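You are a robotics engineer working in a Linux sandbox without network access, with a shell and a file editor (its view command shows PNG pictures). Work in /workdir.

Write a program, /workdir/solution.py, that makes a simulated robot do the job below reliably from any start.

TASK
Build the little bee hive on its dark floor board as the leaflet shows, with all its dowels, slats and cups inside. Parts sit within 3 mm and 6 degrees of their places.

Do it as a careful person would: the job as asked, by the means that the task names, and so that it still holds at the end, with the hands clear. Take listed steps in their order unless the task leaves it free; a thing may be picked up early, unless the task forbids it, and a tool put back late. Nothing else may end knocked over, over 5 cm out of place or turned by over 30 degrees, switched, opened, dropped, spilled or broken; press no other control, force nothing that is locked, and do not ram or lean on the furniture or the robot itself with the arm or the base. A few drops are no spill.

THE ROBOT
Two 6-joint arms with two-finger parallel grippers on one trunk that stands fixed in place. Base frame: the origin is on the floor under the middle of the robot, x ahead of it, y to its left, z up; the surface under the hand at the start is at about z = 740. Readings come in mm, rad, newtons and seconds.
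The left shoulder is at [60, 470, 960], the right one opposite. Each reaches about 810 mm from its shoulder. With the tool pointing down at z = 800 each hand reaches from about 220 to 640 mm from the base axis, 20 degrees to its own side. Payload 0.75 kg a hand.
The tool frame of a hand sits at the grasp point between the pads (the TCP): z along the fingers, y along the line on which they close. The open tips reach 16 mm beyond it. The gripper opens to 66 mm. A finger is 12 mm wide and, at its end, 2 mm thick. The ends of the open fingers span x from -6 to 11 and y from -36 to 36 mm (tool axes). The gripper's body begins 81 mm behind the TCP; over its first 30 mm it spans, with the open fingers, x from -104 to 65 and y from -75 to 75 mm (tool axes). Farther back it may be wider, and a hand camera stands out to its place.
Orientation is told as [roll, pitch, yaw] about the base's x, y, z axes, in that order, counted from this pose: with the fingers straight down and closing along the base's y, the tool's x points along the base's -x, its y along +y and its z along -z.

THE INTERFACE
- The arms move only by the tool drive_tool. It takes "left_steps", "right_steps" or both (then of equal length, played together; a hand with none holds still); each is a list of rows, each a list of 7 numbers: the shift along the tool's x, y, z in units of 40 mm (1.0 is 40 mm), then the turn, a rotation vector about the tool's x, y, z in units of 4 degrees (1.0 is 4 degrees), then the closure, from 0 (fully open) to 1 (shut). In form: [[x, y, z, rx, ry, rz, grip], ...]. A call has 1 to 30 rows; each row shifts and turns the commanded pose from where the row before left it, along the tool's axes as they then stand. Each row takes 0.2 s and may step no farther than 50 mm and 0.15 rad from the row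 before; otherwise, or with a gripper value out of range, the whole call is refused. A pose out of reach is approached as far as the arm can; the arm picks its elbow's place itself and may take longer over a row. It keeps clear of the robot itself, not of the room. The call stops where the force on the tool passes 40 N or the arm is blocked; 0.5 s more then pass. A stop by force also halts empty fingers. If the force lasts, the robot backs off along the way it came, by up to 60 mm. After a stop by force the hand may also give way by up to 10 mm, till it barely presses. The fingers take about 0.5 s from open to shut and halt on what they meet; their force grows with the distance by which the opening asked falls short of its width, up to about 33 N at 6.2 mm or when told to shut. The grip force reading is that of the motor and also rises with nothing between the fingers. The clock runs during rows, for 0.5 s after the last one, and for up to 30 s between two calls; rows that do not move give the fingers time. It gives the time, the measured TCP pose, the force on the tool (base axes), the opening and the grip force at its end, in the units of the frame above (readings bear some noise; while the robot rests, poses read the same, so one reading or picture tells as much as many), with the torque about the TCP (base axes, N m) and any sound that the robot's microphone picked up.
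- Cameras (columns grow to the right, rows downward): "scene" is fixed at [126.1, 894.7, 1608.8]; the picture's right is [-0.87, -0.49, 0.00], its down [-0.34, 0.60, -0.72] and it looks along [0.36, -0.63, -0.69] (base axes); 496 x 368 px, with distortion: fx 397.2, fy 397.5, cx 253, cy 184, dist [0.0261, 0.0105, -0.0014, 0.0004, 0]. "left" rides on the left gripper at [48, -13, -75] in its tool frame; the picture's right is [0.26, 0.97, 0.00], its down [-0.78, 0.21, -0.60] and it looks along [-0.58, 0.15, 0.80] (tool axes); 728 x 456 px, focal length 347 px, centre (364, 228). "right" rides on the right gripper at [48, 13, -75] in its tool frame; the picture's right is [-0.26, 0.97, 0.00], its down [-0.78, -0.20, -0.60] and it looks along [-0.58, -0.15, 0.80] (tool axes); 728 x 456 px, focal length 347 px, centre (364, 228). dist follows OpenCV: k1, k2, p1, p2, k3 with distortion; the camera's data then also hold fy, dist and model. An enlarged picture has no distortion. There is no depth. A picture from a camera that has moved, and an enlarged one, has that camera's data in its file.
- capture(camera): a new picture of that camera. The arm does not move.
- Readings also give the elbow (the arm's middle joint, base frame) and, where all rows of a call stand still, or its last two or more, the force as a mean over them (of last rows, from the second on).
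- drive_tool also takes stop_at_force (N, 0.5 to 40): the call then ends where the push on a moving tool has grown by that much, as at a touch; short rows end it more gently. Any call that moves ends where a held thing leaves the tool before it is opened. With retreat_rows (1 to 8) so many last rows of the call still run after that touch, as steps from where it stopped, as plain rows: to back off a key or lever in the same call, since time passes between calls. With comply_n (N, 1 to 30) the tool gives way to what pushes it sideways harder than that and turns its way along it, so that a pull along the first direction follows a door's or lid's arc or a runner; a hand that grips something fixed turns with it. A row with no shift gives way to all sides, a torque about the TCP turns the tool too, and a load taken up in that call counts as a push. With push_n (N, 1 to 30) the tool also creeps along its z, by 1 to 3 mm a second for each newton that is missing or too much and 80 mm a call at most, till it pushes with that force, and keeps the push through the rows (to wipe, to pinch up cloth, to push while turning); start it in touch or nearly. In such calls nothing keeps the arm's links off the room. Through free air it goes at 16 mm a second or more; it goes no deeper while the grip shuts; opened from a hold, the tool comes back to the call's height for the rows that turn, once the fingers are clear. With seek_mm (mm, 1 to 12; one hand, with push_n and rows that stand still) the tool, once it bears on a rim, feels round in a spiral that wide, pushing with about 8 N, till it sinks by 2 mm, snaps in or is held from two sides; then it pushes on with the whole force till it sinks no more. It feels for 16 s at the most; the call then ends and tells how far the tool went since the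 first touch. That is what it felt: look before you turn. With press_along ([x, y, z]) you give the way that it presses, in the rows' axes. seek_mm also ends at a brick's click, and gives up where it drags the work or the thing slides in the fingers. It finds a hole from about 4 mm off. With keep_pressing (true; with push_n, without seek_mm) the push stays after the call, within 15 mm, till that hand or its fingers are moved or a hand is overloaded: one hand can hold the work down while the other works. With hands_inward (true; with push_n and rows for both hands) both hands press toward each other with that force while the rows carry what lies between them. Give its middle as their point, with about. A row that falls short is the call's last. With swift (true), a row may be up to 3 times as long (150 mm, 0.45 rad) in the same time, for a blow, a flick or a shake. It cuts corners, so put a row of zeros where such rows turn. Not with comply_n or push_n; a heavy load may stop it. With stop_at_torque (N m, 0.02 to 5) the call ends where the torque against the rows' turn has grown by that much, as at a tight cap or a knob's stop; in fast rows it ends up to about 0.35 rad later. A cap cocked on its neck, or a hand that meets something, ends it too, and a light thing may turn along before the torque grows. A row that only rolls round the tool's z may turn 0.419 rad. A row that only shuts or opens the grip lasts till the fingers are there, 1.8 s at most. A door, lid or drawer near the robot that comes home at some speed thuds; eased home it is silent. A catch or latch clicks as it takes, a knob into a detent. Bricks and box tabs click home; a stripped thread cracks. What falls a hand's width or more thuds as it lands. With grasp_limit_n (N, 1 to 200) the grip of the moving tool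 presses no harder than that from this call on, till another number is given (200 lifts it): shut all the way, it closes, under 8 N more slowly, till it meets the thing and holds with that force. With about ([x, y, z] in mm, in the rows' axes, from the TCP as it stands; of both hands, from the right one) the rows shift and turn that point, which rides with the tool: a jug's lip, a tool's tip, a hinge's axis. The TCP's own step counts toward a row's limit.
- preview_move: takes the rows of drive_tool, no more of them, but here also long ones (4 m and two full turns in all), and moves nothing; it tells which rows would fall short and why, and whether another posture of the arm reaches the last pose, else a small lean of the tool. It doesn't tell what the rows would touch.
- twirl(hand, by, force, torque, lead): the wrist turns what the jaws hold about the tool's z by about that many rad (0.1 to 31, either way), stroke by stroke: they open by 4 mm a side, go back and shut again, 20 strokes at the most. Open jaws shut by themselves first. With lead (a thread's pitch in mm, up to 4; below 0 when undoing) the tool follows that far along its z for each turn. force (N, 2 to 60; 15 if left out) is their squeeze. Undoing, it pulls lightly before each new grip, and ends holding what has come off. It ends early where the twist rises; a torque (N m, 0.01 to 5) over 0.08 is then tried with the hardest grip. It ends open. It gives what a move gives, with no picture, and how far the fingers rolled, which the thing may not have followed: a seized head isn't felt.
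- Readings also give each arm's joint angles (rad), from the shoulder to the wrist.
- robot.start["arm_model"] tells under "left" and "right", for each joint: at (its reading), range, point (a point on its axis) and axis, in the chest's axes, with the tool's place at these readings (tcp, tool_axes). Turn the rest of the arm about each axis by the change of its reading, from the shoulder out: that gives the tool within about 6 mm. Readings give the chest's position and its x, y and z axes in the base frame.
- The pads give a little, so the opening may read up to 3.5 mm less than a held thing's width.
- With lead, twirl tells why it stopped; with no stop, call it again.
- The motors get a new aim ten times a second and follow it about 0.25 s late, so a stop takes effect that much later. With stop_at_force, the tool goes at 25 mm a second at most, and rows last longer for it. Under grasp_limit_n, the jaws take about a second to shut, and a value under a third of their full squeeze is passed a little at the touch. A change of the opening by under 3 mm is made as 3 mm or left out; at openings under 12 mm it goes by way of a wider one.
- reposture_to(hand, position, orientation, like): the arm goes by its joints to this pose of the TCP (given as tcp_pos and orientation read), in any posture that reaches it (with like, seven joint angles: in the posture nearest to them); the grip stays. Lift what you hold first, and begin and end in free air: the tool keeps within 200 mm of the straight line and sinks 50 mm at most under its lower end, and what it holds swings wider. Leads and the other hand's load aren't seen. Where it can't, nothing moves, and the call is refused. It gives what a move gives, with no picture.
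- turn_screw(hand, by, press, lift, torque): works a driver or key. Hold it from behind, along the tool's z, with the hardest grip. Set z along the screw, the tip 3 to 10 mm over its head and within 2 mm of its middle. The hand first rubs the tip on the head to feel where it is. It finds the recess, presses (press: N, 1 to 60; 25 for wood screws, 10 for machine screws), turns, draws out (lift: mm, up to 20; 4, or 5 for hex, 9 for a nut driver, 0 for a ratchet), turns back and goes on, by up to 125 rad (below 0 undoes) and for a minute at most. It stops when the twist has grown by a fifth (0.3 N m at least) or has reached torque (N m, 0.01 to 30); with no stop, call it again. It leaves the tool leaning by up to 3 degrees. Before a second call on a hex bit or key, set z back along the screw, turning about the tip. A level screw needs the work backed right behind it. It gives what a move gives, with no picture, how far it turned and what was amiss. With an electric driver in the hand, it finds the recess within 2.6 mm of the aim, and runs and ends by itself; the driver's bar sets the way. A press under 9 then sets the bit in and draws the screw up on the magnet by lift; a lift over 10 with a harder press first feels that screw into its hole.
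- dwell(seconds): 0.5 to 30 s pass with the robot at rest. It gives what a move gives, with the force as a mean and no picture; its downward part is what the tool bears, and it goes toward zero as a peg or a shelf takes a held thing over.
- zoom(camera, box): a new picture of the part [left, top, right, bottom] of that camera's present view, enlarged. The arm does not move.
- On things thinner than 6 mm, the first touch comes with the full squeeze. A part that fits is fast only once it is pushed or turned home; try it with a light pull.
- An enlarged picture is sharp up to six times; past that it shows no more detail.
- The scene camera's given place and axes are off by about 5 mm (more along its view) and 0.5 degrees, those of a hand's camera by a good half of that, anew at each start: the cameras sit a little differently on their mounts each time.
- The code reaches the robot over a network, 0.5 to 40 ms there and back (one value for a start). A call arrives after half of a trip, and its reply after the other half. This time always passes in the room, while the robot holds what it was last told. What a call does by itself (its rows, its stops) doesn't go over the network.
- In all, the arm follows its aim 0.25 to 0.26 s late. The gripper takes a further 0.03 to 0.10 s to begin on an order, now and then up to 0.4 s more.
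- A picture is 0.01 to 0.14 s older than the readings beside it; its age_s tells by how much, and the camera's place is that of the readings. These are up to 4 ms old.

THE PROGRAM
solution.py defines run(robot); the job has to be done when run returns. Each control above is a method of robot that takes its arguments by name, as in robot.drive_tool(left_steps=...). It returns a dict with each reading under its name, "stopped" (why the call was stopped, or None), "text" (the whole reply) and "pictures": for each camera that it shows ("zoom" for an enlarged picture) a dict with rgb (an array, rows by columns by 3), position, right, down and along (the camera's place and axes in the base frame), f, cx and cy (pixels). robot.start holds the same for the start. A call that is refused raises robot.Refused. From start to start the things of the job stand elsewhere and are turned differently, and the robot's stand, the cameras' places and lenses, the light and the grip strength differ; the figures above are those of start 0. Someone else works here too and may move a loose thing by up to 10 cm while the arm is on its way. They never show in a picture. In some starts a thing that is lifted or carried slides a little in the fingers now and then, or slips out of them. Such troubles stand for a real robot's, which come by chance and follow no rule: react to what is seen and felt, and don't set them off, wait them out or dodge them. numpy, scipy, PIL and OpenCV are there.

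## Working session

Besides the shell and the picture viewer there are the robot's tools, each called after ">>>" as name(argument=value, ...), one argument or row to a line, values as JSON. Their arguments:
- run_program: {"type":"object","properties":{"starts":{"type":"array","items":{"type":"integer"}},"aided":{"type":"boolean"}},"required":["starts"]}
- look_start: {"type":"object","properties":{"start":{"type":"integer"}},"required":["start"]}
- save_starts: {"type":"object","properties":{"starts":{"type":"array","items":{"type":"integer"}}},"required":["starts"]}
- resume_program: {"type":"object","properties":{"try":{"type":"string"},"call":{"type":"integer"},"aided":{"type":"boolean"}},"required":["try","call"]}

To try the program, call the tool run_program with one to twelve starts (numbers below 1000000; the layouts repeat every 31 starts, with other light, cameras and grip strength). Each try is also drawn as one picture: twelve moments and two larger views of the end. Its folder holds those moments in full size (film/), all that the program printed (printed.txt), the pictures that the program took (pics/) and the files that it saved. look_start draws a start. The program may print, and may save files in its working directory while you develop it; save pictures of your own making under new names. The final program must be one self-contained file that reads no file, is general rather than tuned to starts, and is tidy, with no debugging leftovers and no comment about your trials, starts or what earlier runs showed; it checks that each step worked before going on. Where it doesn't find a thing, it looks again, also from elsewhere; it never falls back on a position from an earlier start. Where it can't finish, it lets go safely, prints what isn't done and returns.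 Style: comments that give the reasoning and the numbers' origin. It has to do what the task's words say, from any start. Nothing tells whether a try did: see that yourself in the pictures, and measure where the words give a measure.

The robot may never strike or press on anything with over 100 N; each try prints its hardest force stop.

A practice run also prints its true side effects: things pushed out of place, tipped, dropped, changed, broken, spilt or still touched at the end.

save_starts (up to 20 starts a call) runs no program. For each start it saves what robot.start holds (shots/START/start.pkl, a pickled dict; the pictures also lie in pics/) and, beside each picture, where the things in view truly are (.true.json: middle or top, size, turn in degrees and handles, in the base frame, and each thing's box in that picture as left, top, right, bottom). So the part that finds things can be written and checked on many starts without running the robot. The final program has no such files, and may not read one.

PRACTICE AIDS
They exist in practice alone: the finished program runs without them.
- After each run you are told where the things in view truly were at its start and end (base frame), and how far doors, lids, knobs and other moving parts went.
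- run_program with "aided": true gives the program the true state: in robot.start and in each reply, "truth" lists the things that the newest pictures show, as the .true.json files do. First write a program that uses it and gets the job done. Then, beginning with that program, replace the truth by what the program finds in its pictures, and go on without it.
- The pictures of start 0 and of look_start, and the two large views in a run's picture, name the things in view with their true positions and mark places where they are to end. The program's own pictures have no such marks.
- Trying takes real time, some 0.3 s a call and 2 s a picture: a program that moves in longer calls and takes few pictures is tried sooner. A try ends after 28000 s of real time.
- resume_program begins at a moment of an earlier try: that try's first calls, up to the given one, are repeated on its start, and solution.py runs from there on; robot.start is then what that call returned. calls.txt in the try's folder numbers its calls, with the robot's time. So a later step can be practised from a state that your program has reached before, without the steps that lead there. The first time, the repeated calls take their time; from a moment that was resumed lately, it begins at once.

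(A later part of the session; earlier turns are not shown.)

View /workdir/view/a.png

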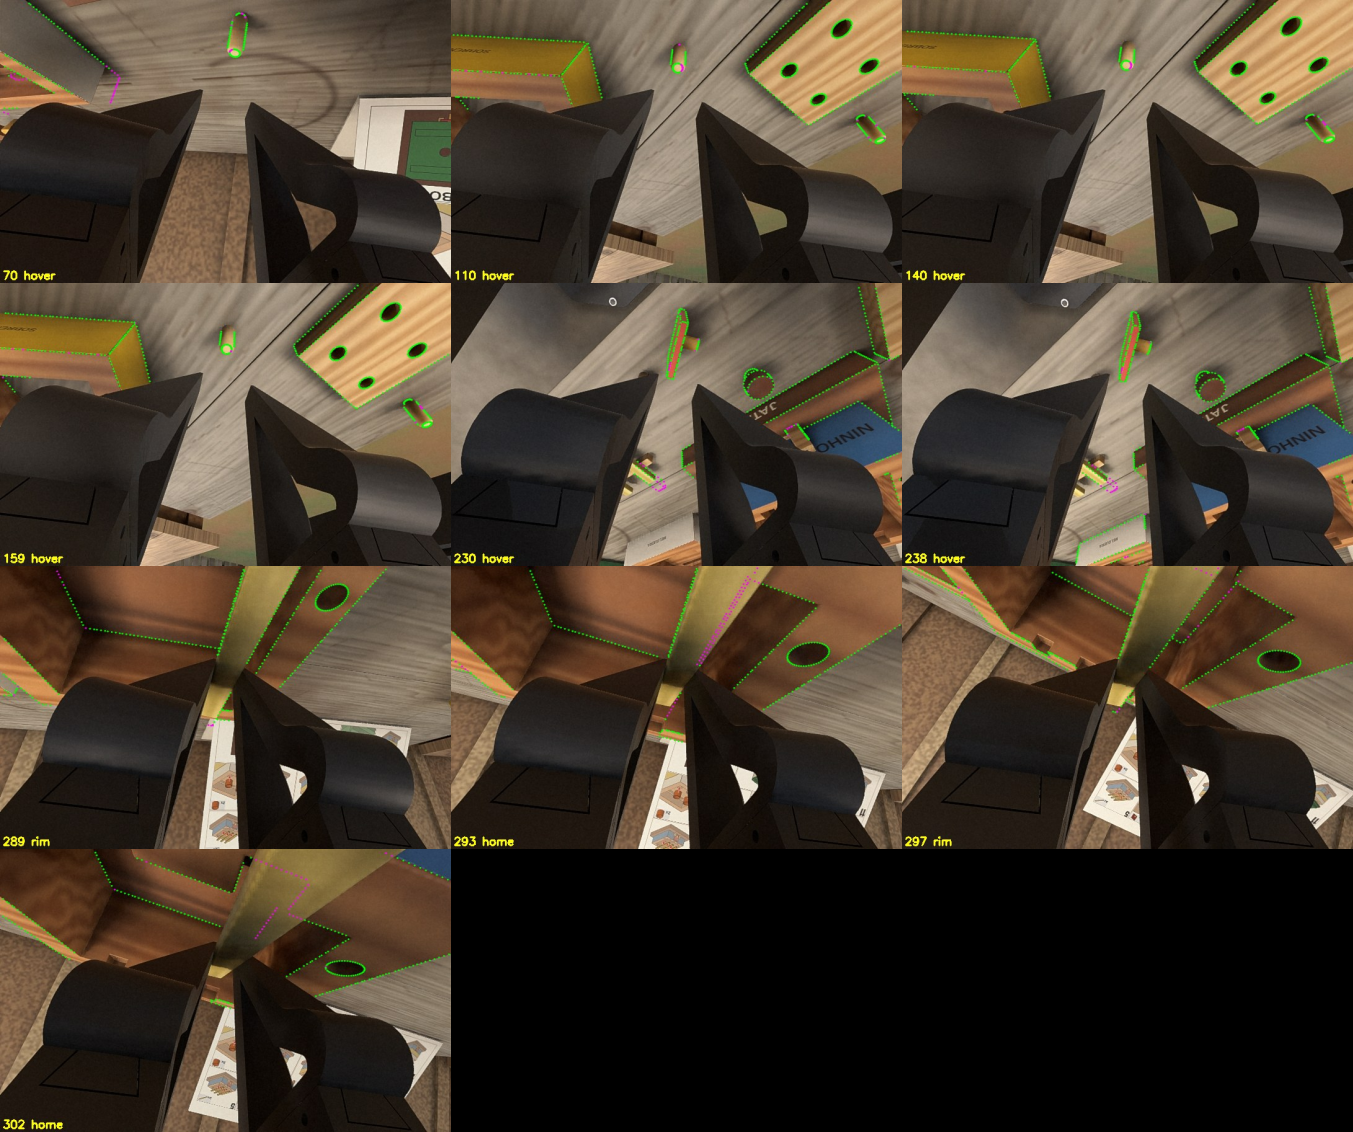

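```bash
cd /workdir && wc -l src/*.py tools/*.py && cat src/a_base.py src/b_belief.py
```

```text
   106 src/a_base.py
   101 src/b_belief.py
   237 src/c_shapes.py
   218 src/d_vision.py
    87 src/e_hunt.py
   331 src/f_arm.py
   115 src/g_bench.py
   218 src/h_plan.py
   254 src/i_skills.py
   251 src/j_job.py
    15 tools/armfit.py
     3 tools/build.py
    18 tools/cam.py
    10 tools/dbg.py
    85 tools/dev.py
    36 tools/dry.py
     6 tools/ed.py
  1939 tools/hive.py
    14 tools/job_dev.py
    30 tools/kin.py
    28 tools/lagdata.py
    21 tools/meas.py
    17 tools/mont.py
    21 tools/notes.py
     8 tools/pics.py
    23 tools/plan_test.py
    15 tools/plot.py
    15 tools/plot2.py
    40 tools/pshapes.py
    32 tools/replay.py
    20 tools/shapefit.py
    23 tools/survey_test.py
    62 tools/tourfit.py
    16 tools/tr.py
  4415 total
"""Builds the little bee hive in the order of its leaflet.

The arms are soft and their readings are some degrees off, so everything is done by sight.  Every
picture is matched with the edges of the known parts; that corrects one joint estimate of the
arms' errors, the cameras' mounts and the parts' places.  A planner picks the hand and the grasp
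for each part, and hands it on by way of the table where one grasp can't do both ends.

Units are mm, rad and N.  A pose is a 4 x 4 matrix, in the base frame unless said otherwise.
"""
import itertools
import time

import cv2
import numpy as np
from scipy.spatial import ConvexHull
from scipy.spatial.transform import Rotation

cv2.setNumThreads(1)
inv, norm, rad = np.linalg.inv, np.linalg.norm, np.radians

TABLE = 740.0                       # height of the table, from the task
UP = np.array([0.0, 0.0, 1.0])
SIDE = {"left": -1, "right": 1}     # the left arm is the mirror image of the right one


class Trouble(Exception):
    """A step didn't work; the text says how."""


# ---------------------------------------------------------------------------------------------
# Poses.  A twist is six numbers: a shift and a rotation vector.
# ---------------------------------------------------------------------------------------------

def rot(axis, angle):
    """Rotation about the x, y or z axis (0, 1, 2); the angle may be an array."""
    angle = np.asarray(angle, float)
    i, j = (axis + 1) % 3, (axis + 2) % 3
    R = np.zeros(angle.shape + (3, 3))
    R[..., axis, axis] = 1
    R[..., i, i] = R[..., j, j] = np.cos(angle)
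    R[..., j, i] = np.sin(angle)
    R[..., i, j] = -R[..., j, i]
    return R


def pose(R=np.eye(3), p=(0, 0, 0)):
    R, p = np.asarray(R, float), np.asarray(p, float)
    T = np.zeros(np.broadcast_shapes(R.shape[:-2], p.shape[:-1]) + (4, 4))
    T[..., :3, :3], T[..., :3, 3], T[..., 3, 3] = R, p, 1
    return T


def shift(x=0.0, y=0.0, z=0.0):
    return pose(p=np.stack(np.broadcast_arrays(x, y, z), -1))


def turn(axis, angle):
    return pose(rot(axis, angle))


def upright(x, y, z, yaw=0.0):
    return shift(x, y, z) @ turn(2, yaw)


def yaw_of(T):
    return np.arctan2(T[..., 1, 0] - T[..., 0, 1], T[..., 0, 0] + T[..., 1, 1])


def lean_of(T):
    return np.arccos(np.clip(T[..., 2, 2], -1, 1))


def apply(T, points):
    return np.asarray(points, float) @ np.swapaxes(T[..., :3, :3], -1, -2) + (
        T[:3, 3] if T.ndim == 2 else T[..., None, :3, 3])


def twist(x):
    x = np.asarray(x, float)
    return pose(cv2.Rodrigues(x[3:].copy())[0], x[:3])


def between(A, B):
    """The shift and the rotation vector, in base axes, that take pose A to pose B."""
    return np.r_[B[:3, 3] - A[:3, 3], Rotation.from_matrix(B[:3, :3] @ A[:3, :3].T).as_rotvec()]


def untwist(T):
    return between(np.eye(4), T)


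def moved(T, x):
    """T shifted, and turned about its own origin, by the twist x in base axes."""
    return pose(twist(x)[:3, :3] @ T[:3, :3], T[:3, 3] + x[:3])


def adjoint(T):
    """Takes a small twist in the frame T to the same motion in the frame that T is given in."""
    R = T[:3, :3]
    return np.block([[R, np.cross(T[:3, 3], R, axis=0)], [np.zeros((3, 3)), R]])


def spread(shift_mm, turn_deg):
    """Six standard deviations; each argument is one number or one for each of x, y, z."""
    return np.r_[np.broadcast_to(shift_mm, 3), rad(np.broadcast_to(turn_deg, 3))].astype(float)


# ---------------------------------------------------------------------------------------------
# What is known: a tree of frames whose errors share one covariance (a Kalman filter)
# ---------------------------------------------------------------------------------------------

class Belief:
    def __init__(self):
        self.frames, self.P = [], np.zeros((0, 0))

    def add(self, frame, sigma):
        n = len(self.P)
        self.frames.append(frame)
        self.P = np.pad(self.P, (0, 6))
        self.P[n:, n:] = np.diag(sigma ** 2)
        return slice(n, n + 6)

    def save(self):
        return self.P.copy(), [(frame, frame.parent, frame.local) for frame in self.frames]

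    def restore(self, saved):
        self.P, self.frames = saved[0].copy(), [entry[0] for entry in saved[1]]
        for frame, frame.parent, frame.local in saved[1]:
            pass

    def correct(self, step, gained):
        for frame in self.frames:
            frame.local = frame.stepped(step)
        self.P = self.P - gained
        self.P = (self.P + self.P.T) / 2

    def jacobian(self, frame, reference, about):
        """How the errors move the frame against the reference, as a twist in the frame about."""
        J = frame.jacobian() - (reference.jacobian() if reference else 0)
        return adjoint(inv(about)) @ J

    def doubt(self, frame, reference, about):
        J = self.jacobian(frame, reference, about)
        return np.sqrt(np.maximum(((J @ self.P) * J).sum(1), 0))

    def tie(self, frame, reference, about, miss, sigma):
        """Takes in that the frame lies off its estimate by the twist miss, within sigma."""
        known = np.isfinite(sigma)
        J = self.jacobian(frame, reference, about)[known]
        gain = self.P @ J.T @ inv(J @ self.P @ J.T + np.diag(sigma[known] ** 2))
        self.correct(gain @ miss[known], gain @ J @ self.P)

    def loosen(self, frame, sigma, about=None):
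        """Allows that the frame has moved by so much (in the frame about, else its own)."""
        L = np.diag(sigma) if about is None else adjoint(inv(frame.T) @ about) * sigma
        self.P[frame.index, frame.index] += L @ L.T

    def fade(self, frame, keep, sigma):
        """Keeps only a share of what is known of a frame that is sigma off its parent."""
        frame.local = twist(keep * untwist(frame.local))
        self.P[frame.index] *= keep
        self.P[:, frame.index] *= keep
        self.loosen(frame, sigma * np.sqrt(1 - keep ** 2))

    def attach(self, frame, parent):
        """From now on the frame rides with this parent (None: the room)."""
        T = frame.T
        J = self.jacobian(frame, parent, T)
        self.P[frame.index] = J @ self.P
        self.P[:, frame.index] = self.P @ J.T
        frame.parent, frame.local = parent, inv(parent.T) @ T if parent else T

    def put(self, frame, parent, local, sigma):
        """Forgets where the frame was and takes it to be at local on the parent."""
        self.fade(frame, 0, sigma)
        frame.parent, frame.local = parent, local


class Frame:
    """A pose on its parent; its error is a twist in its own axes."""

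    def __init__(self, belief, parent, local, sigma):
        self.belief, self.parent, self.local = belief, parent, local
        self.index = belief.add(self, sigma)

    @property
    def T(self):
        return self.pose()

    def stepped(self, step):
        return self.local if step is None else self.local @ twist(step[self.index])

    def on_parent(self, step):
        return self.stepped(step)

    def pose(self, step=None):
        """The pose, if the errors of all frames were as in step."""
        return self.parent.pose(step) @ self.on_parent(step) if self.parent else self.on_parent(step)

    def own_jacobian(self):
        return adjoint(self.T)

    def jacobian(self):
        J = self.parent.jacobian() if self.parent else np.zeros((6, len(self.belief.P)))
        J[:, self.index] = self.own_jacobian()
        return J
```

```bash
cd /workdir && cat src/c_shapes.py src/d_vision.py
```

```text
# ---------------------------------------------------------------------------------------------
# The parts.  Each part's frame is as it sits in the finished hive: the origin is under its
# middle, x points to the back, z up.  Sizes were measured in enlarged pictures.
# ---------------------------------------------------------------------------------------------

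# Colours as log(red / green), log(blue / green) and log brightness, each less that of the grey
# table: the mean and the spread that they show in pictures.
PAINTS = dict(
    wood=((0.26, -0.30, 0.0), (0.07, 0.06, 0.35)), dark=((0.28, -0.20, -0.18), (0.06, 0.07, 0.35)),
    pale=((0.12, -0.24, 0.15), (0.06, 0.07, 0.35)), bamboo=((0.0, -0.37, 0.2), (0.08, 0.12, 0.35)),
    blue=((-0.5, 0.47, -0.4), (0.2, 0.17, 0.6)), yellow=((0.15, -1.05, -0.25), (0.1, 0.35, 0.6)),
    white=((-0.02, 0.04, 0.1), (0.06, 0.06, 0.4)), green=((-0.57, -0.34, -0.25), (0.15, 0.15, 0.6)),
    red=((0.9, -0.11, -0.55), (0.22, 0.15, 0.6)), orange=((0.5, -0.9, -0.55), (0.15, 0.33, 0.7)),
    brown=((0.33, -0.11, -0.5), (0.07, 0.07, 0.35)), paper=((-0.02, 0.04, 0.45), (0.06, 0.06, 0.2)))


def grid(x0, x1, y0, y1, z0, z1, pitch):
    """Points that fill a block, a face or a line, at most pitch apart."""
    axes = [np.linspace(a, b, int(np.ceil(abs(b - a) / pitch)) + 1) for a, b in ((x0, x1), (y0, y1), (z0, z1))]
    return np.stack(np.meshgrid(*axes), -1).reshape(-1, 3)


def square(x, y, z, pitch):
    """Points on the level outline of a rectangle that reaches x and y from the middle."""
    return np.vstack([grid(*sides, z, z, pitch) for k in (-1, 1)
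                      for sides in ((-x, x, k * y, k * y), (k * x, k * x, -y, y))])


def ring(r, z, count):
    a = np.arange(count) * 2 * np.pi / count
    return np.c_[r * np.cos(a), r * np.sin(a), z + 0 * a]


class Shape:
    """A part's sharp edges (as points 1 mm apart), its colours and its bulk (blocks and barrels)."""

    def __init__(self):
        self.points, self.tangents = np.zeros((0, 3)), np.zeros((0, 3))
        self.marks = np.zeros(0, bool)      # edges that tell the part's front from its other sides
        self.small = np.zeros(0, bool)      # holes, notches and the like
        self.blocks, self.barrels = np.zeros((0, 2, 3)), []
        self.pieces = []                    # the corners of each block and barrel
        self.cloud = np.zeros((0, 3))       # points all over the underside
        self.skin = []                      # paint, points, their normal or None, weight

    def paint(self, name, points, normal=None, weight=1.0):
        """Points of this colour; with a weight below 0, points beside the part that aren't."""
        self.skin.append((name, points, normal, weight))
        return self

    def add(self, points, tangents, mark):
        self.points = np.vstack([self.points, points])
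        self.tangents = np.vstack([self.tangents, np.broadcast_to(tangents, points.shape)])
        self.marks = np.r_[self.marks, np.full(len(points), mark)]
        self.small = np.r_[self.small, np.full(len(points), len(points) < 50)]
        return self

    def line(self, a, b, mark=False):
        a, b = np.array(a, float), np.array(b, float)
        length = norm(b - a)
        along = np.arange(1.0, length - 0.9)            # corners are rounded: leave them out
        return self.add(a + along[:, None] * (b - a) / length, (b - a) / length, mark)

    def outline(self, corners, mark=False):
        for a, b in zip(corners, corners[1:] + corners[:1]):
            self.line(a, b, mark)
        return self

    def rect(self, x0, x1, y0, y1, z, mark=False):
        return self.outline([(x0, y0, z), (x1, y0, z), (x1, y1, z), (x0, y1, z)], mark)

    def circle(self, centre, r, mark=False, axis=2):
        out = np.roll(ring(1, 0, max(int(2 * np.pi * r), 48)), axis - 2, axis=1)
        return self.add(centre + r * out, np.cross(np.eye(3)[axis], out), mark)

    def wires(self, x0, x1, y0, y1, z0, z1, mark=False):
        for x, y in itertools.product((x0, x1), (y0, y1)):
            self.line((x, y, z0), (x, y, z1), mark)
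        return self.rect(x0, x1, y0, y1, z0, mark).rect(x0, x1, y0, y1, z1, mark)

    def bulk(self, x0, x1, y0, y1, z0, z1):
        self.blocks = np.concatenate([self.blocks, [np.sort([(x0, y0, z0), (x1, y1, z1)], 0)]])
        self.pieces.append(grid(x0, x1, y0, y1, z0, z1, 1000))
        self.cloud = np.vstack([self.cloud, grid(x0, x1, y0, y1, z0, z0, 12)])
        return self

    def block(self, *sides, mark=False):
        return self.bulk(*sides).wires(*sides, mark=mark)

    def barrel(self, r, z0, z1):
        self.barrels.append((r, z0, z1))
        self.pieces.append(np.vstack([ring(r, z0, 12), ring(r, z1, 12)]))
        self.cloud = np.vstack([self.cloud, ring(r, z0, 8)])
        return self

    def edges(self, eye):
        """Points and tangents of all edges, with the outlines of round things as seen from eye."""
        points, tangents = [self.points], [self.tangents]
        for r, z0, z1 in self.barrels:
            z = np.arange(z0 + 0.5, z1, 0.7)
            half = np.arccos(min(r / max(norm(eye[:2]), 1e-6), 1))
            for a in np.arctan2(eye[1], eye[0]) + np.array([-half, half]):
                points.append(np.c_[r * np.cos(a) + 0 * z, r * np.sin(a) + 0 * z, z])
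                tangents.append(np.tile(UP, (len(z), 1)))
        extra = (0, sum(map(len, points[1:])))
        return (np.vstack(points), np.vstack(tangents), np.pad(self.marks, extra),
                np.pad(self.small, extra, constant_values=True))

    def hides(self, points, eye, slack=0.35):
        """Which points have this shape between them and the eye (all in the shape's frame)."""
        ray = eye - points
        ray[np.abs(ray) < 1e-9] = 1e-9
        hidden = np.zeros(len(points), bool)
        if len(self.blocks):
            sides = self.blocks + np.array([slack, -slack])[:, None]
            t = (sides[:, :, None] - points) / ray
            enter, leave = t.min(1).max(-1), t.max(1).min(-1)
            hidden |= (np.maximum(enter, 0) < np.minimum(leave, 1)).any(0)
        for r, z0, z1 in self.barrels:
            t = np.clip((np.array([[z0 + slack], [z1 - slack]]) - points[:, 2]) / ray[:, 2], 0, 1)
            nearest = -(points[:, :2] * ray[:, :2]).sum(1) / (ray[:, :2] ** 2).sum(1)
            nearest = np.clip(nearest, t.min(0), t.max(0))
            hidden |= (t[0] != t[1]) & (norm(points[:, :2] + nearest[:, None] * ray[:, :2], axis=1) < r - slack)
        return hidden


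FLOOR_H, NEST_H, BROOD_H, HONEY_H = 30.0, 60.0, 50.0, 45.0
HOLES, HOLE_R = [(-45, 70), (-45, -70)], 5.4        # for the dowels, alike on all three levels
NOTCHES = (36, 0, -36)                              # for the slats, in the nest box
CUP_SEATS, HONEY_FLOOR = [(-12, 27), (-12, -27)], 12.0
LID_PLUG, LID_TOP = 6.0, 22.0


def box_shape(height, colour, notches=()):
    """A frame, 160 mm square, of 20 mm walls."""
    s = Shape().wires(-80, 80, -80, 80, 0, height)
    s.paint("wood", square(73, 73, height, 18)).paint("wood", square(88, 88, height, 22), weight=-0.6)
    for k in (-1, 1):
        s.bulk(60 * k, 80 * k, -80, 80, 0, height).bulk(-80, 80, 60 * k, 80 * k, 0, height)
        s.paint(colour, grid(80 * k, 80 * k, -66, 66, 12, height - 12, 40), (k, 0, 0), 0.5)
        s.paint(colour, grid(-66, 66, 80 * k, 80 * k, 12, height - 12, 40), (0, k, 0), 0.5)
    wall = [(60, 60)]
    for y in notches:
        wall += [(60, y + 6.5), (70.7, y + 6.5), (70.7, y - 6.5), (60, y - 6.5)]
    wall.append((60, -60))
    return s.outline([(k * x, k * y, height) for k in (1, -1) for x, y in wall])


def make_shapes():
    floor = Shape().block(-110, 95, -100, 100, 0, FLOOR_H)
    nest = box_shape(NEST_H, "blue", NOTCHES).rect(-60, 60, -60, 60, 0).circle((-80, 0, 21.6), 4.5, True, axis=0)
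    brood = box_shape(BROOD_H, "yellow").rect(-60, 60, -60, 60, 0)
    for shape, top in ((floor, FLOOR_H), (nest, NEST_H), (brood, BROOD_H)):
        for x, y in HOLES:
            shape.circle((x, y, top), HOLE_R, mark=True)
    honey = box_shape(HONEY_H, "white").bulk(-60, 60, -60, 60, 0, HONEY_FLOOR).rect(42.5, 52, -45, 45, HONEY_FLOOR, True)
    for x, y in CUP_SEATS:
        honey.circle((x, y, HONEY_FLOOR), 15, mark=True)
    lid = Shape().block(-80, 80, -80, 80, LID_PLUG, LID_TOP).bulk(-60, 60, -60, 60, 0, LID_PLUG)
    lid.circle((0, 0, LID_TOP), 7.5)
    tray = Shape().block(-40, 40, -90, 90, 0, 18).rect(-2.7, 2.7, -74.5, -34.5, 18, mark=True)
    rest = Shape()
    for k in (-1, 1):
        nest.block(-90, -86, k * 13.7, k * 26.3, 0, 30, mark=True).bulk(-86, -80, k * 20.5, k * 26.3, 0, 30)
        lid.block(k * 41.5, k * 58.5, -69.5, 69.5, LID_TOP, 39, mark=True)
        rest.block(k * 40, k * 50, -60, 60, 0, 12)
        for y in (-0.5, 35, 70.5):
            tray.circle((k * 20, y, 18), HOLE_R, mark=True)
    plate = Shape().block(-2.5, 2.5, -20, 20, 0, 50).bulk(-17.5, -2.5, -4, 4, 14, 22)
    plate.circle((-17.5, 0, 18), 5, mark=True, axis=0).circle((-2.5, 0, 18), 5, mark=True, axis=0)
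    dowel = Shape().barrel(5, 3, 27).circle((0, 0, 30), 3.3).circle((0, 0, 0), 3.3)
    cup = Shape().barrel(14, 0, 26).circle((0, 0, 0), 14).circle((0, 0, 26), 14).circle((0, 0, 26), 12)
    bung = Shape().barrel(7, 0, 14).barrel(12, 15, 26).circle((0, 0, 0), 7)
    bung.circle((0, 0, 15), 11.8).circle((0, 0, 27), 11.3)
    slat = Shape().block(-70, 70, -6, 6, 0, 8)
    leaflet = Shape().outline([(0, -212.5, 0), (0, 212.5, 0), (142, 212.5, 265), (142, -212.5, 265)])
    for x in range(0, 142, 8):
        leaflet.bulk(x, 200, -212, 212, x * 1.87, (x + 8) * 1.87)
    for colour, sides in (("green", (14, 32, -160, -122)), ("paper", (3, 3, -205, 205)),
                          ("paper", (136, 136, -205, 40)), ("paper", (10, 130, 208, 208))):
        leaflet.paint(colour, grid(*sides, 0, 0, 14) @ [[1, 0, 1.87], [0, 1, 0], [0, 0, 0]], (-0.88, 0, 0.47))
    for shape, colour, inside, beside in (
            (floor, "dark", grid(-102, 87, -92, 92, 30, 30, 32), square(112, 110, 15, 28) - [7.5, 0, 0]),
            (lid, "green", grid(-72, 72, -72, 72, 22, 22, 25), square(92, 92, 14, 24)),
            (tray, "pale", grid(-33, 33, -83, 83, 18, 18, 24), square(50, 100, 9, 20)),
            (slat, "bamboo", grid(-65, 65, 0, 0, 7, 7, 10), square(80, 15, 4, 20)),
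            (plate, "red", grid(0, 0, -15, 15, 6, 44, 10), square(0, 27, 25, 54)),
            (cup, "orange", np.vstack([ring(10, 10, 6), ring(10, 22, 6)]), ring(28, 13, 8)),
            (bung, "brown", np.vstack([ring(7, 18, 6), ring(7, 26, 6)]), ring(22, 20, 8)),
            (dowel, "pale", grid(0, 0, 0, 0, 5, 27, 4), ring(12, 20, 8))):
        shape.paint(colour, inside).paint(colour, beside, weight=-0.7)
    return dict(floor=floor, nest=nest, brood=brood, honey=honey, lid=lid, plate=plate, dowel=dowel, cup=cup,
                bung=bung, slat=slat, tray=tray, rest=rest, leaflet=leaflet)


SHAPES = make_shapes()


class Part(Frame):
    def __init__(self, belief, kind, parent, local, sigma):
        super().__init__(belief, parent, local, sigma)
        self.kind, self.shape = kind, SHAPES.get(kind)
        self.built = kind == "floor"    # belongs to the hive
        self.lost = False               # isn't where it is believed to be


def pieces_of(parts):
    return [apply(T, piece) for part in parts for T in [part.T] for piece in part.shape.pieces]


class Relief:
    """How high things stand, as a map with a pixel to the mm.  The hand always comes from above,
    so where it clears this map it also clears all on its way down."""

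    CORNER, SIZE = np.array([0, -900]), np.array([1150, 1950])
    STAND = grid(0, 186, -900, 1050, TABLE, 843, 2000)      # the robot's own, as preview_move tells of it

    def __init__(self, pieces):
        self.pieces, self.maps = sorted([self.STAND, *pieces], key=lambda piece: piece[:, 2].max()), {}

    def height(self, points, margin=0):
        """The highest top within margin mm of each point."""
        if margin not in self.maps:
            image = self.maps[margin] = np.full(self.SIZE[::-1], TABLE, np.float32)
            for piece in self.pieces:
                hull = cv2.convexHull(np.round(piece[:, :2] - self.CORNER).astype(np.int32))
                cv2.fillConvexPoly(image, hull, piece[:, 2].max())
                cv2.polylines(image, [hull], True, piece[:, 2].max(), max(2 * margin, 1))
        ij = np.clip(points[..., :2] - self.CORNER + 0.5, 0, self.SIZE - 1).astype(np.int32)
        return self.maps[margin][ij[..., 1], ij[..., 0]]

    def headroom(self, T, cloud, margin):
        """For each pose, how far the cloud is above all that lies within margin mm of it."""
        room = [(points[..., 2] - self.height(points, margin)).min(-1)
                for k in range(0, len(T), 500) for points in [apply(T[k:k + 500], cloud)]]
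        return np.concatenate(room or [[]])

# ---------------------------------------------------------------------------------------------
# Seeing: the edges of the parts' shapes are fitted to the edges in pictures
# ---------------------------------------------------------------------------------------------

class View:
    """A picture without distortion.  Points are given in its camera's axes: right, down, along."""

    def __init__(self, picture, arm):
        self.rgb, self.f, self.arm, self.camera, self.q = picture["rgb"], picture["f"], arm, arm.camera, arm.q
        self.centre = np.array([picture["cx"], picture["cy"]]) - 0.5
        self.size = np.array(self.rgb.shape[1::-1])
        self.smooth = cv2.GaussianBlur(self.rgb.astype(np.float32), (0, 0), 0.8)
        self.robot = np.zeros(self.rgb.shape[:2], np.uint8)     # where the robot is in the way

    @property
    def T(self):
        """Where the camera was."""
        return self.arm.tool_at(self.q) @ self.camera.local

    def project(self, points):
        depth = np.maximum(points[..., 2], 1e-3)
        return points[..., :2] * (self.f / depth)[..., None] + self.centre, depth

    def onto(self, uv, z):
        """Where the rays through pixels meet the level z, in the base frame."""
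        T, xy = self.T, (np.asarray(uv, float) - self.centre) / self.f
        ray = np.concatenate([xy, np.ones(xy.shape[:-1] + (1,))], -1) @ T[:3, :3].T
        return T[:3, 3] + ray * ((z - T[2, 3]) / np.minimum(ray[..., 2], -1e-3))[..., None]

    def free(self, uv, border=3):
        """Which pixels lie in the picture and not behind the robot."""
        inside = ((uv > border) & (uv < self.size - 1 - border)).all(-1)
        ij = np.clip(uv, 0, self.size - 1).astype(int)
        return inside & (self.robot[ij[..., 1], ij[..., 0]] == 0)

    def colours(self, uv):
        flat = uv.reshape(-1, uv.shape[-2], 2).astype(np.float32)
        found = cv2.remap(self.smooth, flat, None, cv2.INTER_LINEAR, borderMode=cv2.BORDER_REPLICATE)
        return found.reshape(uv.shape[:-1] + (3,))

    def paint_robot(self, points, margin):
        """Marks the convex hull of these points, grown by so many pixels, as robot."""
        uv, depth = self.project(points)
        uv = uv[depth > 5]
        if len(uv) > 2:
            hull = cv2.convexHull(np.clip(uv, -2e4, 2e4).astype(np.int32))
            cv2.fillConvexPoly(self.robot, hull, 1)
            cv2.polylines(self.robot, [hull], True, 1, int(np.clip(2 * margin, 1, 200)))


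def contrast(a, b):
    """How much two colours differ, and how bright they are.  A change of hue counts more than one
    of brightness alone, which wood grain and shadows make too."""
    mean = (a + b) / 2 + 20
    step = b - a
    size2 = (mean * mean).sum(-1)
    bright2 = (step * mean).sum(-1) ** 2 / size2
    return np.sqrt(bright2 + 6 * np.maximum((step * step).sum(-1) - bright2, 0)), np.sqrt(size2)


class Edges:
    """The points of a part's edges that a view should show, some pixels apart.

    poses tells where this part and those that may hide it are, in the camera's axes.
    """

    def __init__(self, view, part, poses, step):
        self.view, self.part, T = view, part, poses[part]
        local, tangent, marks, small = part.shape.edges(inv(T)[:3, 3])
        points, tangent = apply(T, local), tangent @ T[:3, :3].T
        uv, depth = view.project(points)
        way = view.project(points + 0.1 * tangent)[0] - uv
        length = norm(way, axis=1) + 1e-9
        # Small features are sampled twice as closely as long edges.
        run = np.cumsum(np.minimum(10 * length * np.where(small, 2, 1) / step, 1))
        keep = (np.diff(np.floor(run), prepend=0) > 0) & view.free(uv) & (depth > 20)
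        keep = np.flatnonzero(keep & (length > 0.015 * view.f / depth))     # not seen end on
        for other, T in poses.items():
            if len(keep):
                back = inv(T)
                keep = keep[~other.shape.hides(apply(back, points[keep]), back[:3, 3])]
        self.local, self.uv, self.marks = local[keep], uv[keep], marks[keep]
        self.way = way[keep] / length[keep, None]
        self.normal = self.way[:, ::-1] * [1, -1]
        self.noise = np.hypot(0.6, 0.15 * view.f / depth[keep])     # blur, and 0.15 mm of rounding

    def search(self, reach):
        """Finds the four clearest steps of colour within reach pixels across each point."""
        offsets = np.arange(-reach - 4, reach + 5, dtype=float)
        across = self.uv[:, None] + offsets[:, None] * self.normal[:, None]
        profile = sum(self.view.colours(across + k * self.way[:, None]) for k in (-1.5, 0, 1.5)) / 3
        step, level = contrast(profile[:, :-2], profile[:, 2:])
        # A true edge is a sharp peak; grain and shadows are broad slopes.
        sharp = (step[:, 3:-3] - 0.7 * np.minimum(step[:, :-6], step[:, 6:])) / level[:, 3:-3]
        left, mid, right = step[:, 2:-4], step[:, 3:-3], step[:, 4:-2]
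        peak = (mid >= left) & (mid > right) & self.view.free(across[:, 4:-4], 1)
        fine = offsets[4:-4] + 0.5 * (right - left) / np.maximum(2 * mid - left - right, 1e-6)
        self.strength = sharp ** 2 / (sharp ** 2 + 0.05 ** 2) * (sharp > 0)
        clear = np.where(peak, self.strength + 0.3 * np.minimum(sharp, 1), 0)
        best = np.argsort(-clear, axis=1)[:, :4]
        self.clear = np.take_along_axis(clear, best, 1)
        self.found = np.where(self.clear > 0, np.take_along_axis(fine, best, 1), 0)

    def offset(self, T):
        """How far across its edge each point has moved if the part stands at T."""
        return ((self.view.project(apply(T, self.local))[0] - self.uv) * self.normal).sum(-1)

    def slope(self, T):
        """The change of the offsets for a twist of the part in its own axes."""
        uv, depth = self.view.project(apply(T, self.local))
        along = -((uv - self.view.centre) * self.normal).sum(1)
        per_mm = np.c_[self.normal * self.view.f, along] / depth[:, None] @ T[:3, :3]
        return np.c_[per_mm, np.cross(self.local, per_mm)]

    def hits(self):
        """For each point, from 0 to 1, how clearly an edge lies right there."""
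        near = np.exp(-0.5 * (self.found / (1.6 * self.noise[:, None])) ** 2)
        return (np.minimum(self.clear, 1) * near).max(1)


class Fit:
    """Finds the errors of the belief that put the parts' edges on those in a view.

    It works on z, the parts' twists against the camera in units of their joint uncertainty.
    The parts in others only hide things.  The belief changes only with accept().
    """

    SHAPE_DOUBT = spread(0.15, 0.1)     # what no picture gets beyond, however many edges it shows

    def __init__(self, view, parts, others=(), guesses=3000):
        self.view, self.parts, self.belief = view, list(parts), view.camera.belief
        self.others = [p for p in others if p not in self.parts]
        view.arm.suppose(view.q)
        A = np.vstack([self.belief.jacobian(p, view.camera, p.T) for p in self.parts])
        own = np.diag(np.tile(self.SHAPE_DOUBT ** 2, len(self.parts)))
        self.L = np.linalg.cholesky(A @ self.belief.P @ A.T + own)
        self.G, self.own = self.belief.P @ A.T @ inv(self.L).T, own @ inv(self.L).T
        self.z, self.H = np.zeros(len(A)), np.eye(len(A))
        self.look(14)
        if self.edges:
            wide = guesses and max(map(self.doubt, self.edges)) > 2.5
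            if wide:
                self.guess(guesses)
            self.refine(0.4 if wide else 1.0)
            self.refine(0.15)
            self.look(6)
        for e in self.edges:
            e.search(3)

    def poses(self, others=()):
        step = self.G @ self.z
        back = inv(self.view.camera.pose(step))
        poses = {p: back @ p.pose(step) for p in [*self.parts, *others]}
        for p, x in zip(self.parts, (self.own @ self.z).reshape(-1, 6)):
            poses[p] = poses[p] @ twist(x)
        return poses

    def look(self, step):
        self.seen = self.poses(self.others)
        self.edges = [e for e in (Edges(self.view, p, self.seen, step) for p in self.parts) if len(e.uv)]

    def jacobian(self, e, T):
        k = 6 * self.parts.index(e.part)
        return e.slope(T) @ self.L[k:k + 6]

    def doubt(self, e):
        """How many pixels the edges may be off before the fit."""
        return np.percentile(norm(self.jacobian(e, self.seen[e.part]), axis=1), 80)

    def refine(self, scale):
        self.look(6)
        widths = [np.clip(scale * self.doubt(e), 1.5, 12) for e in self.edges]
        for e, width in zip(self.edges, widths):
            e.search(int(2.5 * width + 1))
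        for cooling in (1, 1, 0.7, 0.5, 0.35, 0.2, 0.1, 0):
            self.H, g, poses = np.eye(len(self.z)), -self.z, self.poses()
            for e, width in zip(self.edges, widths):
                miss = e.found - e.offset(poses[e.part])[:, None]
                trust = e.clear * np.exp(-0.5 * (miss / np.hypot(cooling * width, 1.3 * e.noise)[:, None]) ** 2)
                trust /= trust.sum(1, keepdims=True) + 0.25
                J = self.jacobian(e, poses[e.part])
                worth = 0.25 / e.noise ** 2         # neighbouring points err alike: four count as one
                self.H += J.T @ (J * (worth * trust.sum(1))[:, None])
                g = g + J.T @ (worth * (trust * miss).sum(1))
            self.z = self.z + np.linalg.solve(self.H, g)

    def guess(self, count):
        """Starts from the best of many random poses, since edges may be mistaken for others."""
        reach = int(np.clip(3 * max(map(self.doubt, self.edges)), 6, 90))
        J = np.vstack([self.jacobian(e, self.seen[e.part]) for e in self.edges]).astype(np.float32)
        for e in self.edges:
            e.search(reach)
        strength = np.vstack([e.strength for e in self.edges]).astype(np.float32)
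        rng, rows = np.random.default_rng(0), np.arange(len(J))
        z = rng.normal(0, 1.2, (count, len(self.z)))
        shown = np.linalg.svd(J, full_matrices=False)
        shown = shown[2][shown[1] > 0.5 * np.sqrt(len(J))]      # the ways that move edges by 0.5 px
        for blur, jitter in ((reach / 12, 0.4), (reach / 20, 0.2), (reach / 40, 0.08), (0, 0)):
            blur, z = max(blur, 0.8), z @ shown.T @ shown
            soft = cv2.GaussianBlur(cv2.dilate(strength, np.ones((1, 1 + 2 * int(blur / 2)))), (0, 1), blur)
            soft -= soft.mean(1, keepdims=True)
            column = np.clip(z.astype(np.float32) @ J.T + reach + 0.5, 0, 2 * reach).astype(int)
            score = soft[rows, column].sum(1) - 0.0013 * len(J) * (z ** 2).sum(1)
            best = z[np.argsort(-score)[:count // 40]]
            z = np.repeat(best, 20, axis=0)
            z = np.vstack([best, z + rng.normal(0, jitter, z.shape)])
        self.z = best[0]

    def quality(self, part=None, marks=False):
        """The share of expected edge points that were found, and how many were expected."""
        hits = [e.hits()[e.marks] if marks else e.hits() for e in self.edges if part in (None, e.part)]
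        hits = np.concatenate(hits or [[]])
        return hits.sum() / max(len(hits), 1), len(hits)

    def accept(self):
        self.belief.correct(self.G @ self.z, self.G @ (np.eye(len(self.z)) - inv(self.H)) @ self.G.T)
```

```bash
cd /workdir && cat src/e_hunt.py src/g_bench.py
```

```text
# ---------------------------------------------------------------------------------------------
# Finding: colours tell roughly where a part is, and its edges must then bear that out
# ---------------------------------------------------------------------------------------------

def tint(rgb):
    red, green, blue = np.moveaxis(np.log(rgb + 3), -1, 0)
    return np.stack([red - green, blue - green, (red + green + blue) / 3], -1)


class Palette:
    """Tells how much places in a view look like a paint.  The known parts hide what is behind them."""

    def __init__(self, view, known, rng):
        self.view, self.back = view, inv(view.T)
        self.tops = np.zeros(view.robot.shape, np.uint16)       # the top of the known part in each pixel
        for piece in sorted(pieces_of(known), key=lambda piece: piece[:, 2].max()):
            uv, depth = view.project(apply(self.back, piece))
            if depth.min() > 20:
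                cv2.fillConvexPoly(self.tops, cv2.convexHull(np.round(uv).astype(np.int32)), piece[:, 2].max() + 0.5)
        self.pixels = rng.uniform(0, view.size - 1, (20000, 2))
        self.pixels = self.pixels[view.free(self.pixels)]
        # The table is the commonest warm grey; measuring against it takes out the camera's cast.
        tints, self.table = tint(self.at(view.smooth, self.pixels)), np.array([0.13, -0.18, 0])
        for width in (0.12, 0.06, 0.04):
            grey = norm((tints - self.table)[:, :2], axis=1) < width
            if grey.sum() > 50:
                self.table = np.r_[np.median(tints[grey, :2], 0), np.percentile(tints[grey, 2], 65)]

    def at(self, image, uv):
        ij = np.clip(uv + 0.5, 0, self.view.size - 1).astype(int)
        return image[ij[..., 1], ij[..., 0]]

    def likeness(self, paint, uv):
        mean, width = PAINTS[paint]
        rgb = self.at(self.view.smooth, uv)
        width = width * (1 + 1.5 * (rgb[:, [0, 2, 2]] > 250))       # a clipped colour tells less
        miss2 = (((tint(rgb) - self.table - mean) / width) ** 2).sum(-1)
        return 1 / (1 + (miss2 / 5) ** 2)

    def guesses(self, shape, stances, allowed, count, rng):
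        """The best of many poses that put a point of the part's main colour on a pixel of it."""
        paint, points = shape.skin[0][:2]
        uv = self.pixels[self.likeness(paint, self.pixels) > 0.5]
        uv = rng.permutation(np.repeat(uv, 12, axis=0))[:2500]
        T = turn(2, rng.uniform(0, 2 * np.pi, len(uv))) @ rng.choice(stances, len(uv))
        point = apply(T, rng.choice(points, len(uv))[:, None])[:, 0]
        T[:, :2, 3] += (self.view.onto(uv, point[:, 2]) - point)[:, :2]
        T = T[allowed(T)]
        return T[np.argsort(-self.score(shape, T))[:count]]

    def score(self, shape, T):
        """Up to about 1 for poses at which the colours fit, and 0 for those out of view."""
        C, total = self.back @ T, 0
        for paint, local, normal, weight in shape.skin:
            points, height = apply(C, local), T[:, 2, :3] @ local.T + T[:, 2, 3:]
            uv, depth = self.view.project(points)
            shown = self.view.free(uv) & (depth > 50) & (depth < 900) & (height > self.at(self.tops, uv))
            if normal:
                shown &= (points * (C[:, None, :3, :3] @ normal)).sum(-1) < -0.15 * depth
            like = np.zeros(shown.shape)
            like[shown] = self.likeness(paint, uv[shown]) - (0.3 if weight > 0 else 0)
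            total = total + weight / 0.7 * like.mean(1)
        return total


def candidates(shape, stances, palettes, allowed, count, rng):
    """Up to count poses, apart from one another, at which the colours fit best, with their scores."""
    def score(T):
        return np.where(allowed(T), sum(p.score(shape, T) for p in palettes), -1)

    T = np.concatenate([p.guesses(shape, stances, allowed, 100 + 400 // len(palettes), rng) for p in palettes])
    size = np.ptp(np.vstack(shape.pieces)[:, :2], axis=0)
    scores, found = score(T), []
    while len(found) < count and len(T) and scores.max() > 0.15:
        best = T[np.argmax(scores)]
        for step in (1, 0.6, 0.3, 0.15):
            x, y, yaw = step * rng.normal(0, 1, (3, 40)) * np.r_[0.06 * size + 2.5, 0.12][:, None]
            near = pose(p=best[:3, 3]) @ turn(2, yaw_of(best)) @ upright(x, y, 0, yaw - yaw_of(best)) @ pose(best[:3, :3])
            near[0] = best
            tried = score(near)
            best = near[np.argmax(tried)]
        found.append((tried.max(), best))
        keep = (np.abs(apply(inv(best), T[:, :3, 3])[:, :2]) > 0.3 * size + 12).any(1)
        keep[np.argmax(scores)] = False
        T, scores = T[keep], scores[keep]
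    return sorted(found, key=lambda entry: -entry[0])

# ---------------------------------------------------------------------------------------------
# The bench: both arms, and the things found on the table
# ---------------------------------------------------------------------------------------------

# What there is to find, big things first: they set the arms right and hide less than they show.
THINGS = dict(nest=1, brood=1, lid=1, honey=1, floor=1, tray=1, leaflet=1, slat=3, rest=1, plate=1, cup=2,
              bung=1, dowel=6)
# Quarter turns that look much the same, and that the marks have to tell apart.
LOOK_ALIKE = dict(nest=(0, 1, 2, 3), brood=(0, 1, 2, 3), honey=(0, 1, 2, 3), floor=(0, 1, 2, 3), lid=(0, 1),
                  tray=(0, 2), plate=(0, 2))
REST_H = 12.0


class Bench:
    def __init__(self, robot):
        self.robot, self.belief, self.parts = robot, Belief(), []
        self.arms = {hand: Arm(robot, self.belief, hand) for hand in SIDE}
        self.rng = np.random.default_rng(1)

    def all(self, kind):
        return [part for part in self.parts if part.kind == kind]

    def relief(self, without=()):
        return Relief(pieces_of(part for part in self.parts if part not in without))

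    def evidence(self, part, views, most):
        """Fits the part in the views that show most of it.  Gives the share of its edges that was
        found, and the number of marks found less those missed."""
        def shown(view):
            back = inv(view.T)
            return len(Edges(view, part, {p: back @ p.T for p in [part, *self.parts]}, 6).uv)

        counts = np.array([shown(view) for view in views])
        found, marks = np.zeros(2), 0.0
        for k in np.argsort(-counts)[:most]:
            if counts[k] >= max(10, 0.15 * counts.max()):
                fit = Fit(views[k], [part], self.parts, 6000)
                (share, n), (mark_share, mark_n) = fit.quality(), fit.quality(marks=True)
                found, marks = found + [share * n, n], marks + (mark_share - 0.5) * mark_n
                if share > 0.55:
                    fit.accept()
        return found[0] / max(found[1], 15), marks

    def confirm(self, kind, T, views, sigma, former):
        """Takes up a part near T if the edges bear it out.  In doubt it is turned as it was before."""
        before, best = self.belief.save(), None
        for quarter in LOOK_ALIKE.get(kind, (0,)):
            self.belief.restore(before)
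            part = Part(self.belief, kind, None, T @ turn(2, quarter * np.pi / 2), spread(0, 0))
            self.belief.loosen(part, sigma, pose(p=T[:3, 3]))
            share, marks = self.evidence(part, views, 4)
            marks += 0 if former is None else 10 * part.T[:3, 0] @ former[:3, 0]
            note("confirm", kind, quarter, T[:2, 3].round(), part.T[:2, 3].round(), round(share, 2), round(marks))
            if share > 0.5 and (best is None or marks > best[0]):
                best = marks, part, self.belief.save()
        self.belief.restore(best[2] if best else before)
        if best:
            self.parts.append(best[1])
            return best[1]

    def hunt(self, kind, views, wanted, stances=None, former=None):
        """Looks in these views for so many more parts of a kind; gives those that it found."""
        relief, shape, found = self.relief(), SHAPES[kind], []

        def allowed(T):
            reach = np.minimum(*(norm(T[:, :2, 3] - shoulder(hand)[:2, 3], axis=1) for hand in SIDE))
            return (reach < 900) & (T[:, 0, 3] > 150) & (relief.height(T[:, :3, 3], 5) < T[:, 2, 3] + 2)

        stances = stances or [shift(z=TABLE + REST_H * (kind == "slat"))]
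        palettes = [Palette(view, self.parts, self.rng) for view in views]
        if kind == "rest":
            slats = np.array([slat.T for slat in self.all("slat")])
            guesses = [(1, upright(*slats[:, :2, 3].mean(0), TABLE, yaw_of(slats[0])))]
        elif views[0].arm.aligned:
            guesses = candidates(shape, stances, palettes, allowed, 2 * wanted + 2, self.rng)
        else:       # as yet the views don't agree with one another: each makes its own guess
            guesses = sorted((guess for p in palettes for guess in candidates(shape, stances, [p], allowed, 1, self.rng)),
                             key=lambda guess: -guess[0])[:4]
        size = np.ptp(shape.cloud[:, :2], axis=0).mean()
        off = 2 + size / 20 + 15 * (not views[0].arm.aligned)
        for score, T in guesses:
            if len(found) < wanted and (kind == "rest" or score > 0.25 + 0.04 * len(views) * views[0].arm.aligned and allowed(T[None])[0]):
                note("score", round(score, 1))
                part = self.confirm(kind, T, views, spread([off, off, 0.1], [0.1, 0.1, 2 if kind == 'rest' else 6]), former)
                if part:
                    found.append(part)
                    relief = self.relief()
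        return found

    def align(self, views):
        """Sets the arms right by the big parts, in all these views."""
        big = [part for part in self.parts if len(part.shape.points) > 800]
        for view in views if big else ():
            fit = Fit(view, big, self.parts, 6000)
            share, n = fit.quality()
            if share > 0.65 and n > 60:
                fit.accept()

    def find_area(self, views):
        """The table is known to be there between the things on it and up to its front edge, which is
        the nearest line along which all views show a strong change of colour."""
        corners = np.vstack(pieces_of(self.parts))[:, :2]
        front, ys = corners[:, 0].min(), np.percentile(corners[:, 1], (2, 98))
        lines = grid(front - 200, front + 10, -250, 450, TABLE, TABLE, 5).reshape(141, -1, 3)
        change, seen = 0, 1
        for view in views:
            uv, depth = view.project(apply(inv(view.T), lines))
            shown, colours = view.free(uv) & (depth > 50), view.colours(uv)
            step, level = contrast(colours[:, :-4], colours[:, 4:])
            shown = shown[:, :-4] & shown[:, 4:]
            change, seen = change + (np.minimum(step / level, 0.4) * shown).sum(0), seen + shown.sum(0)
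        edge = min(lines[0, 1:-3, 0][change / seen > 0.7 * max(change / seen)].max(), front)
        note("edge", edge, front)
        self.area = ConvexHull(np.vstack([corners, [(edge, y) for y in ys]])).equations
```

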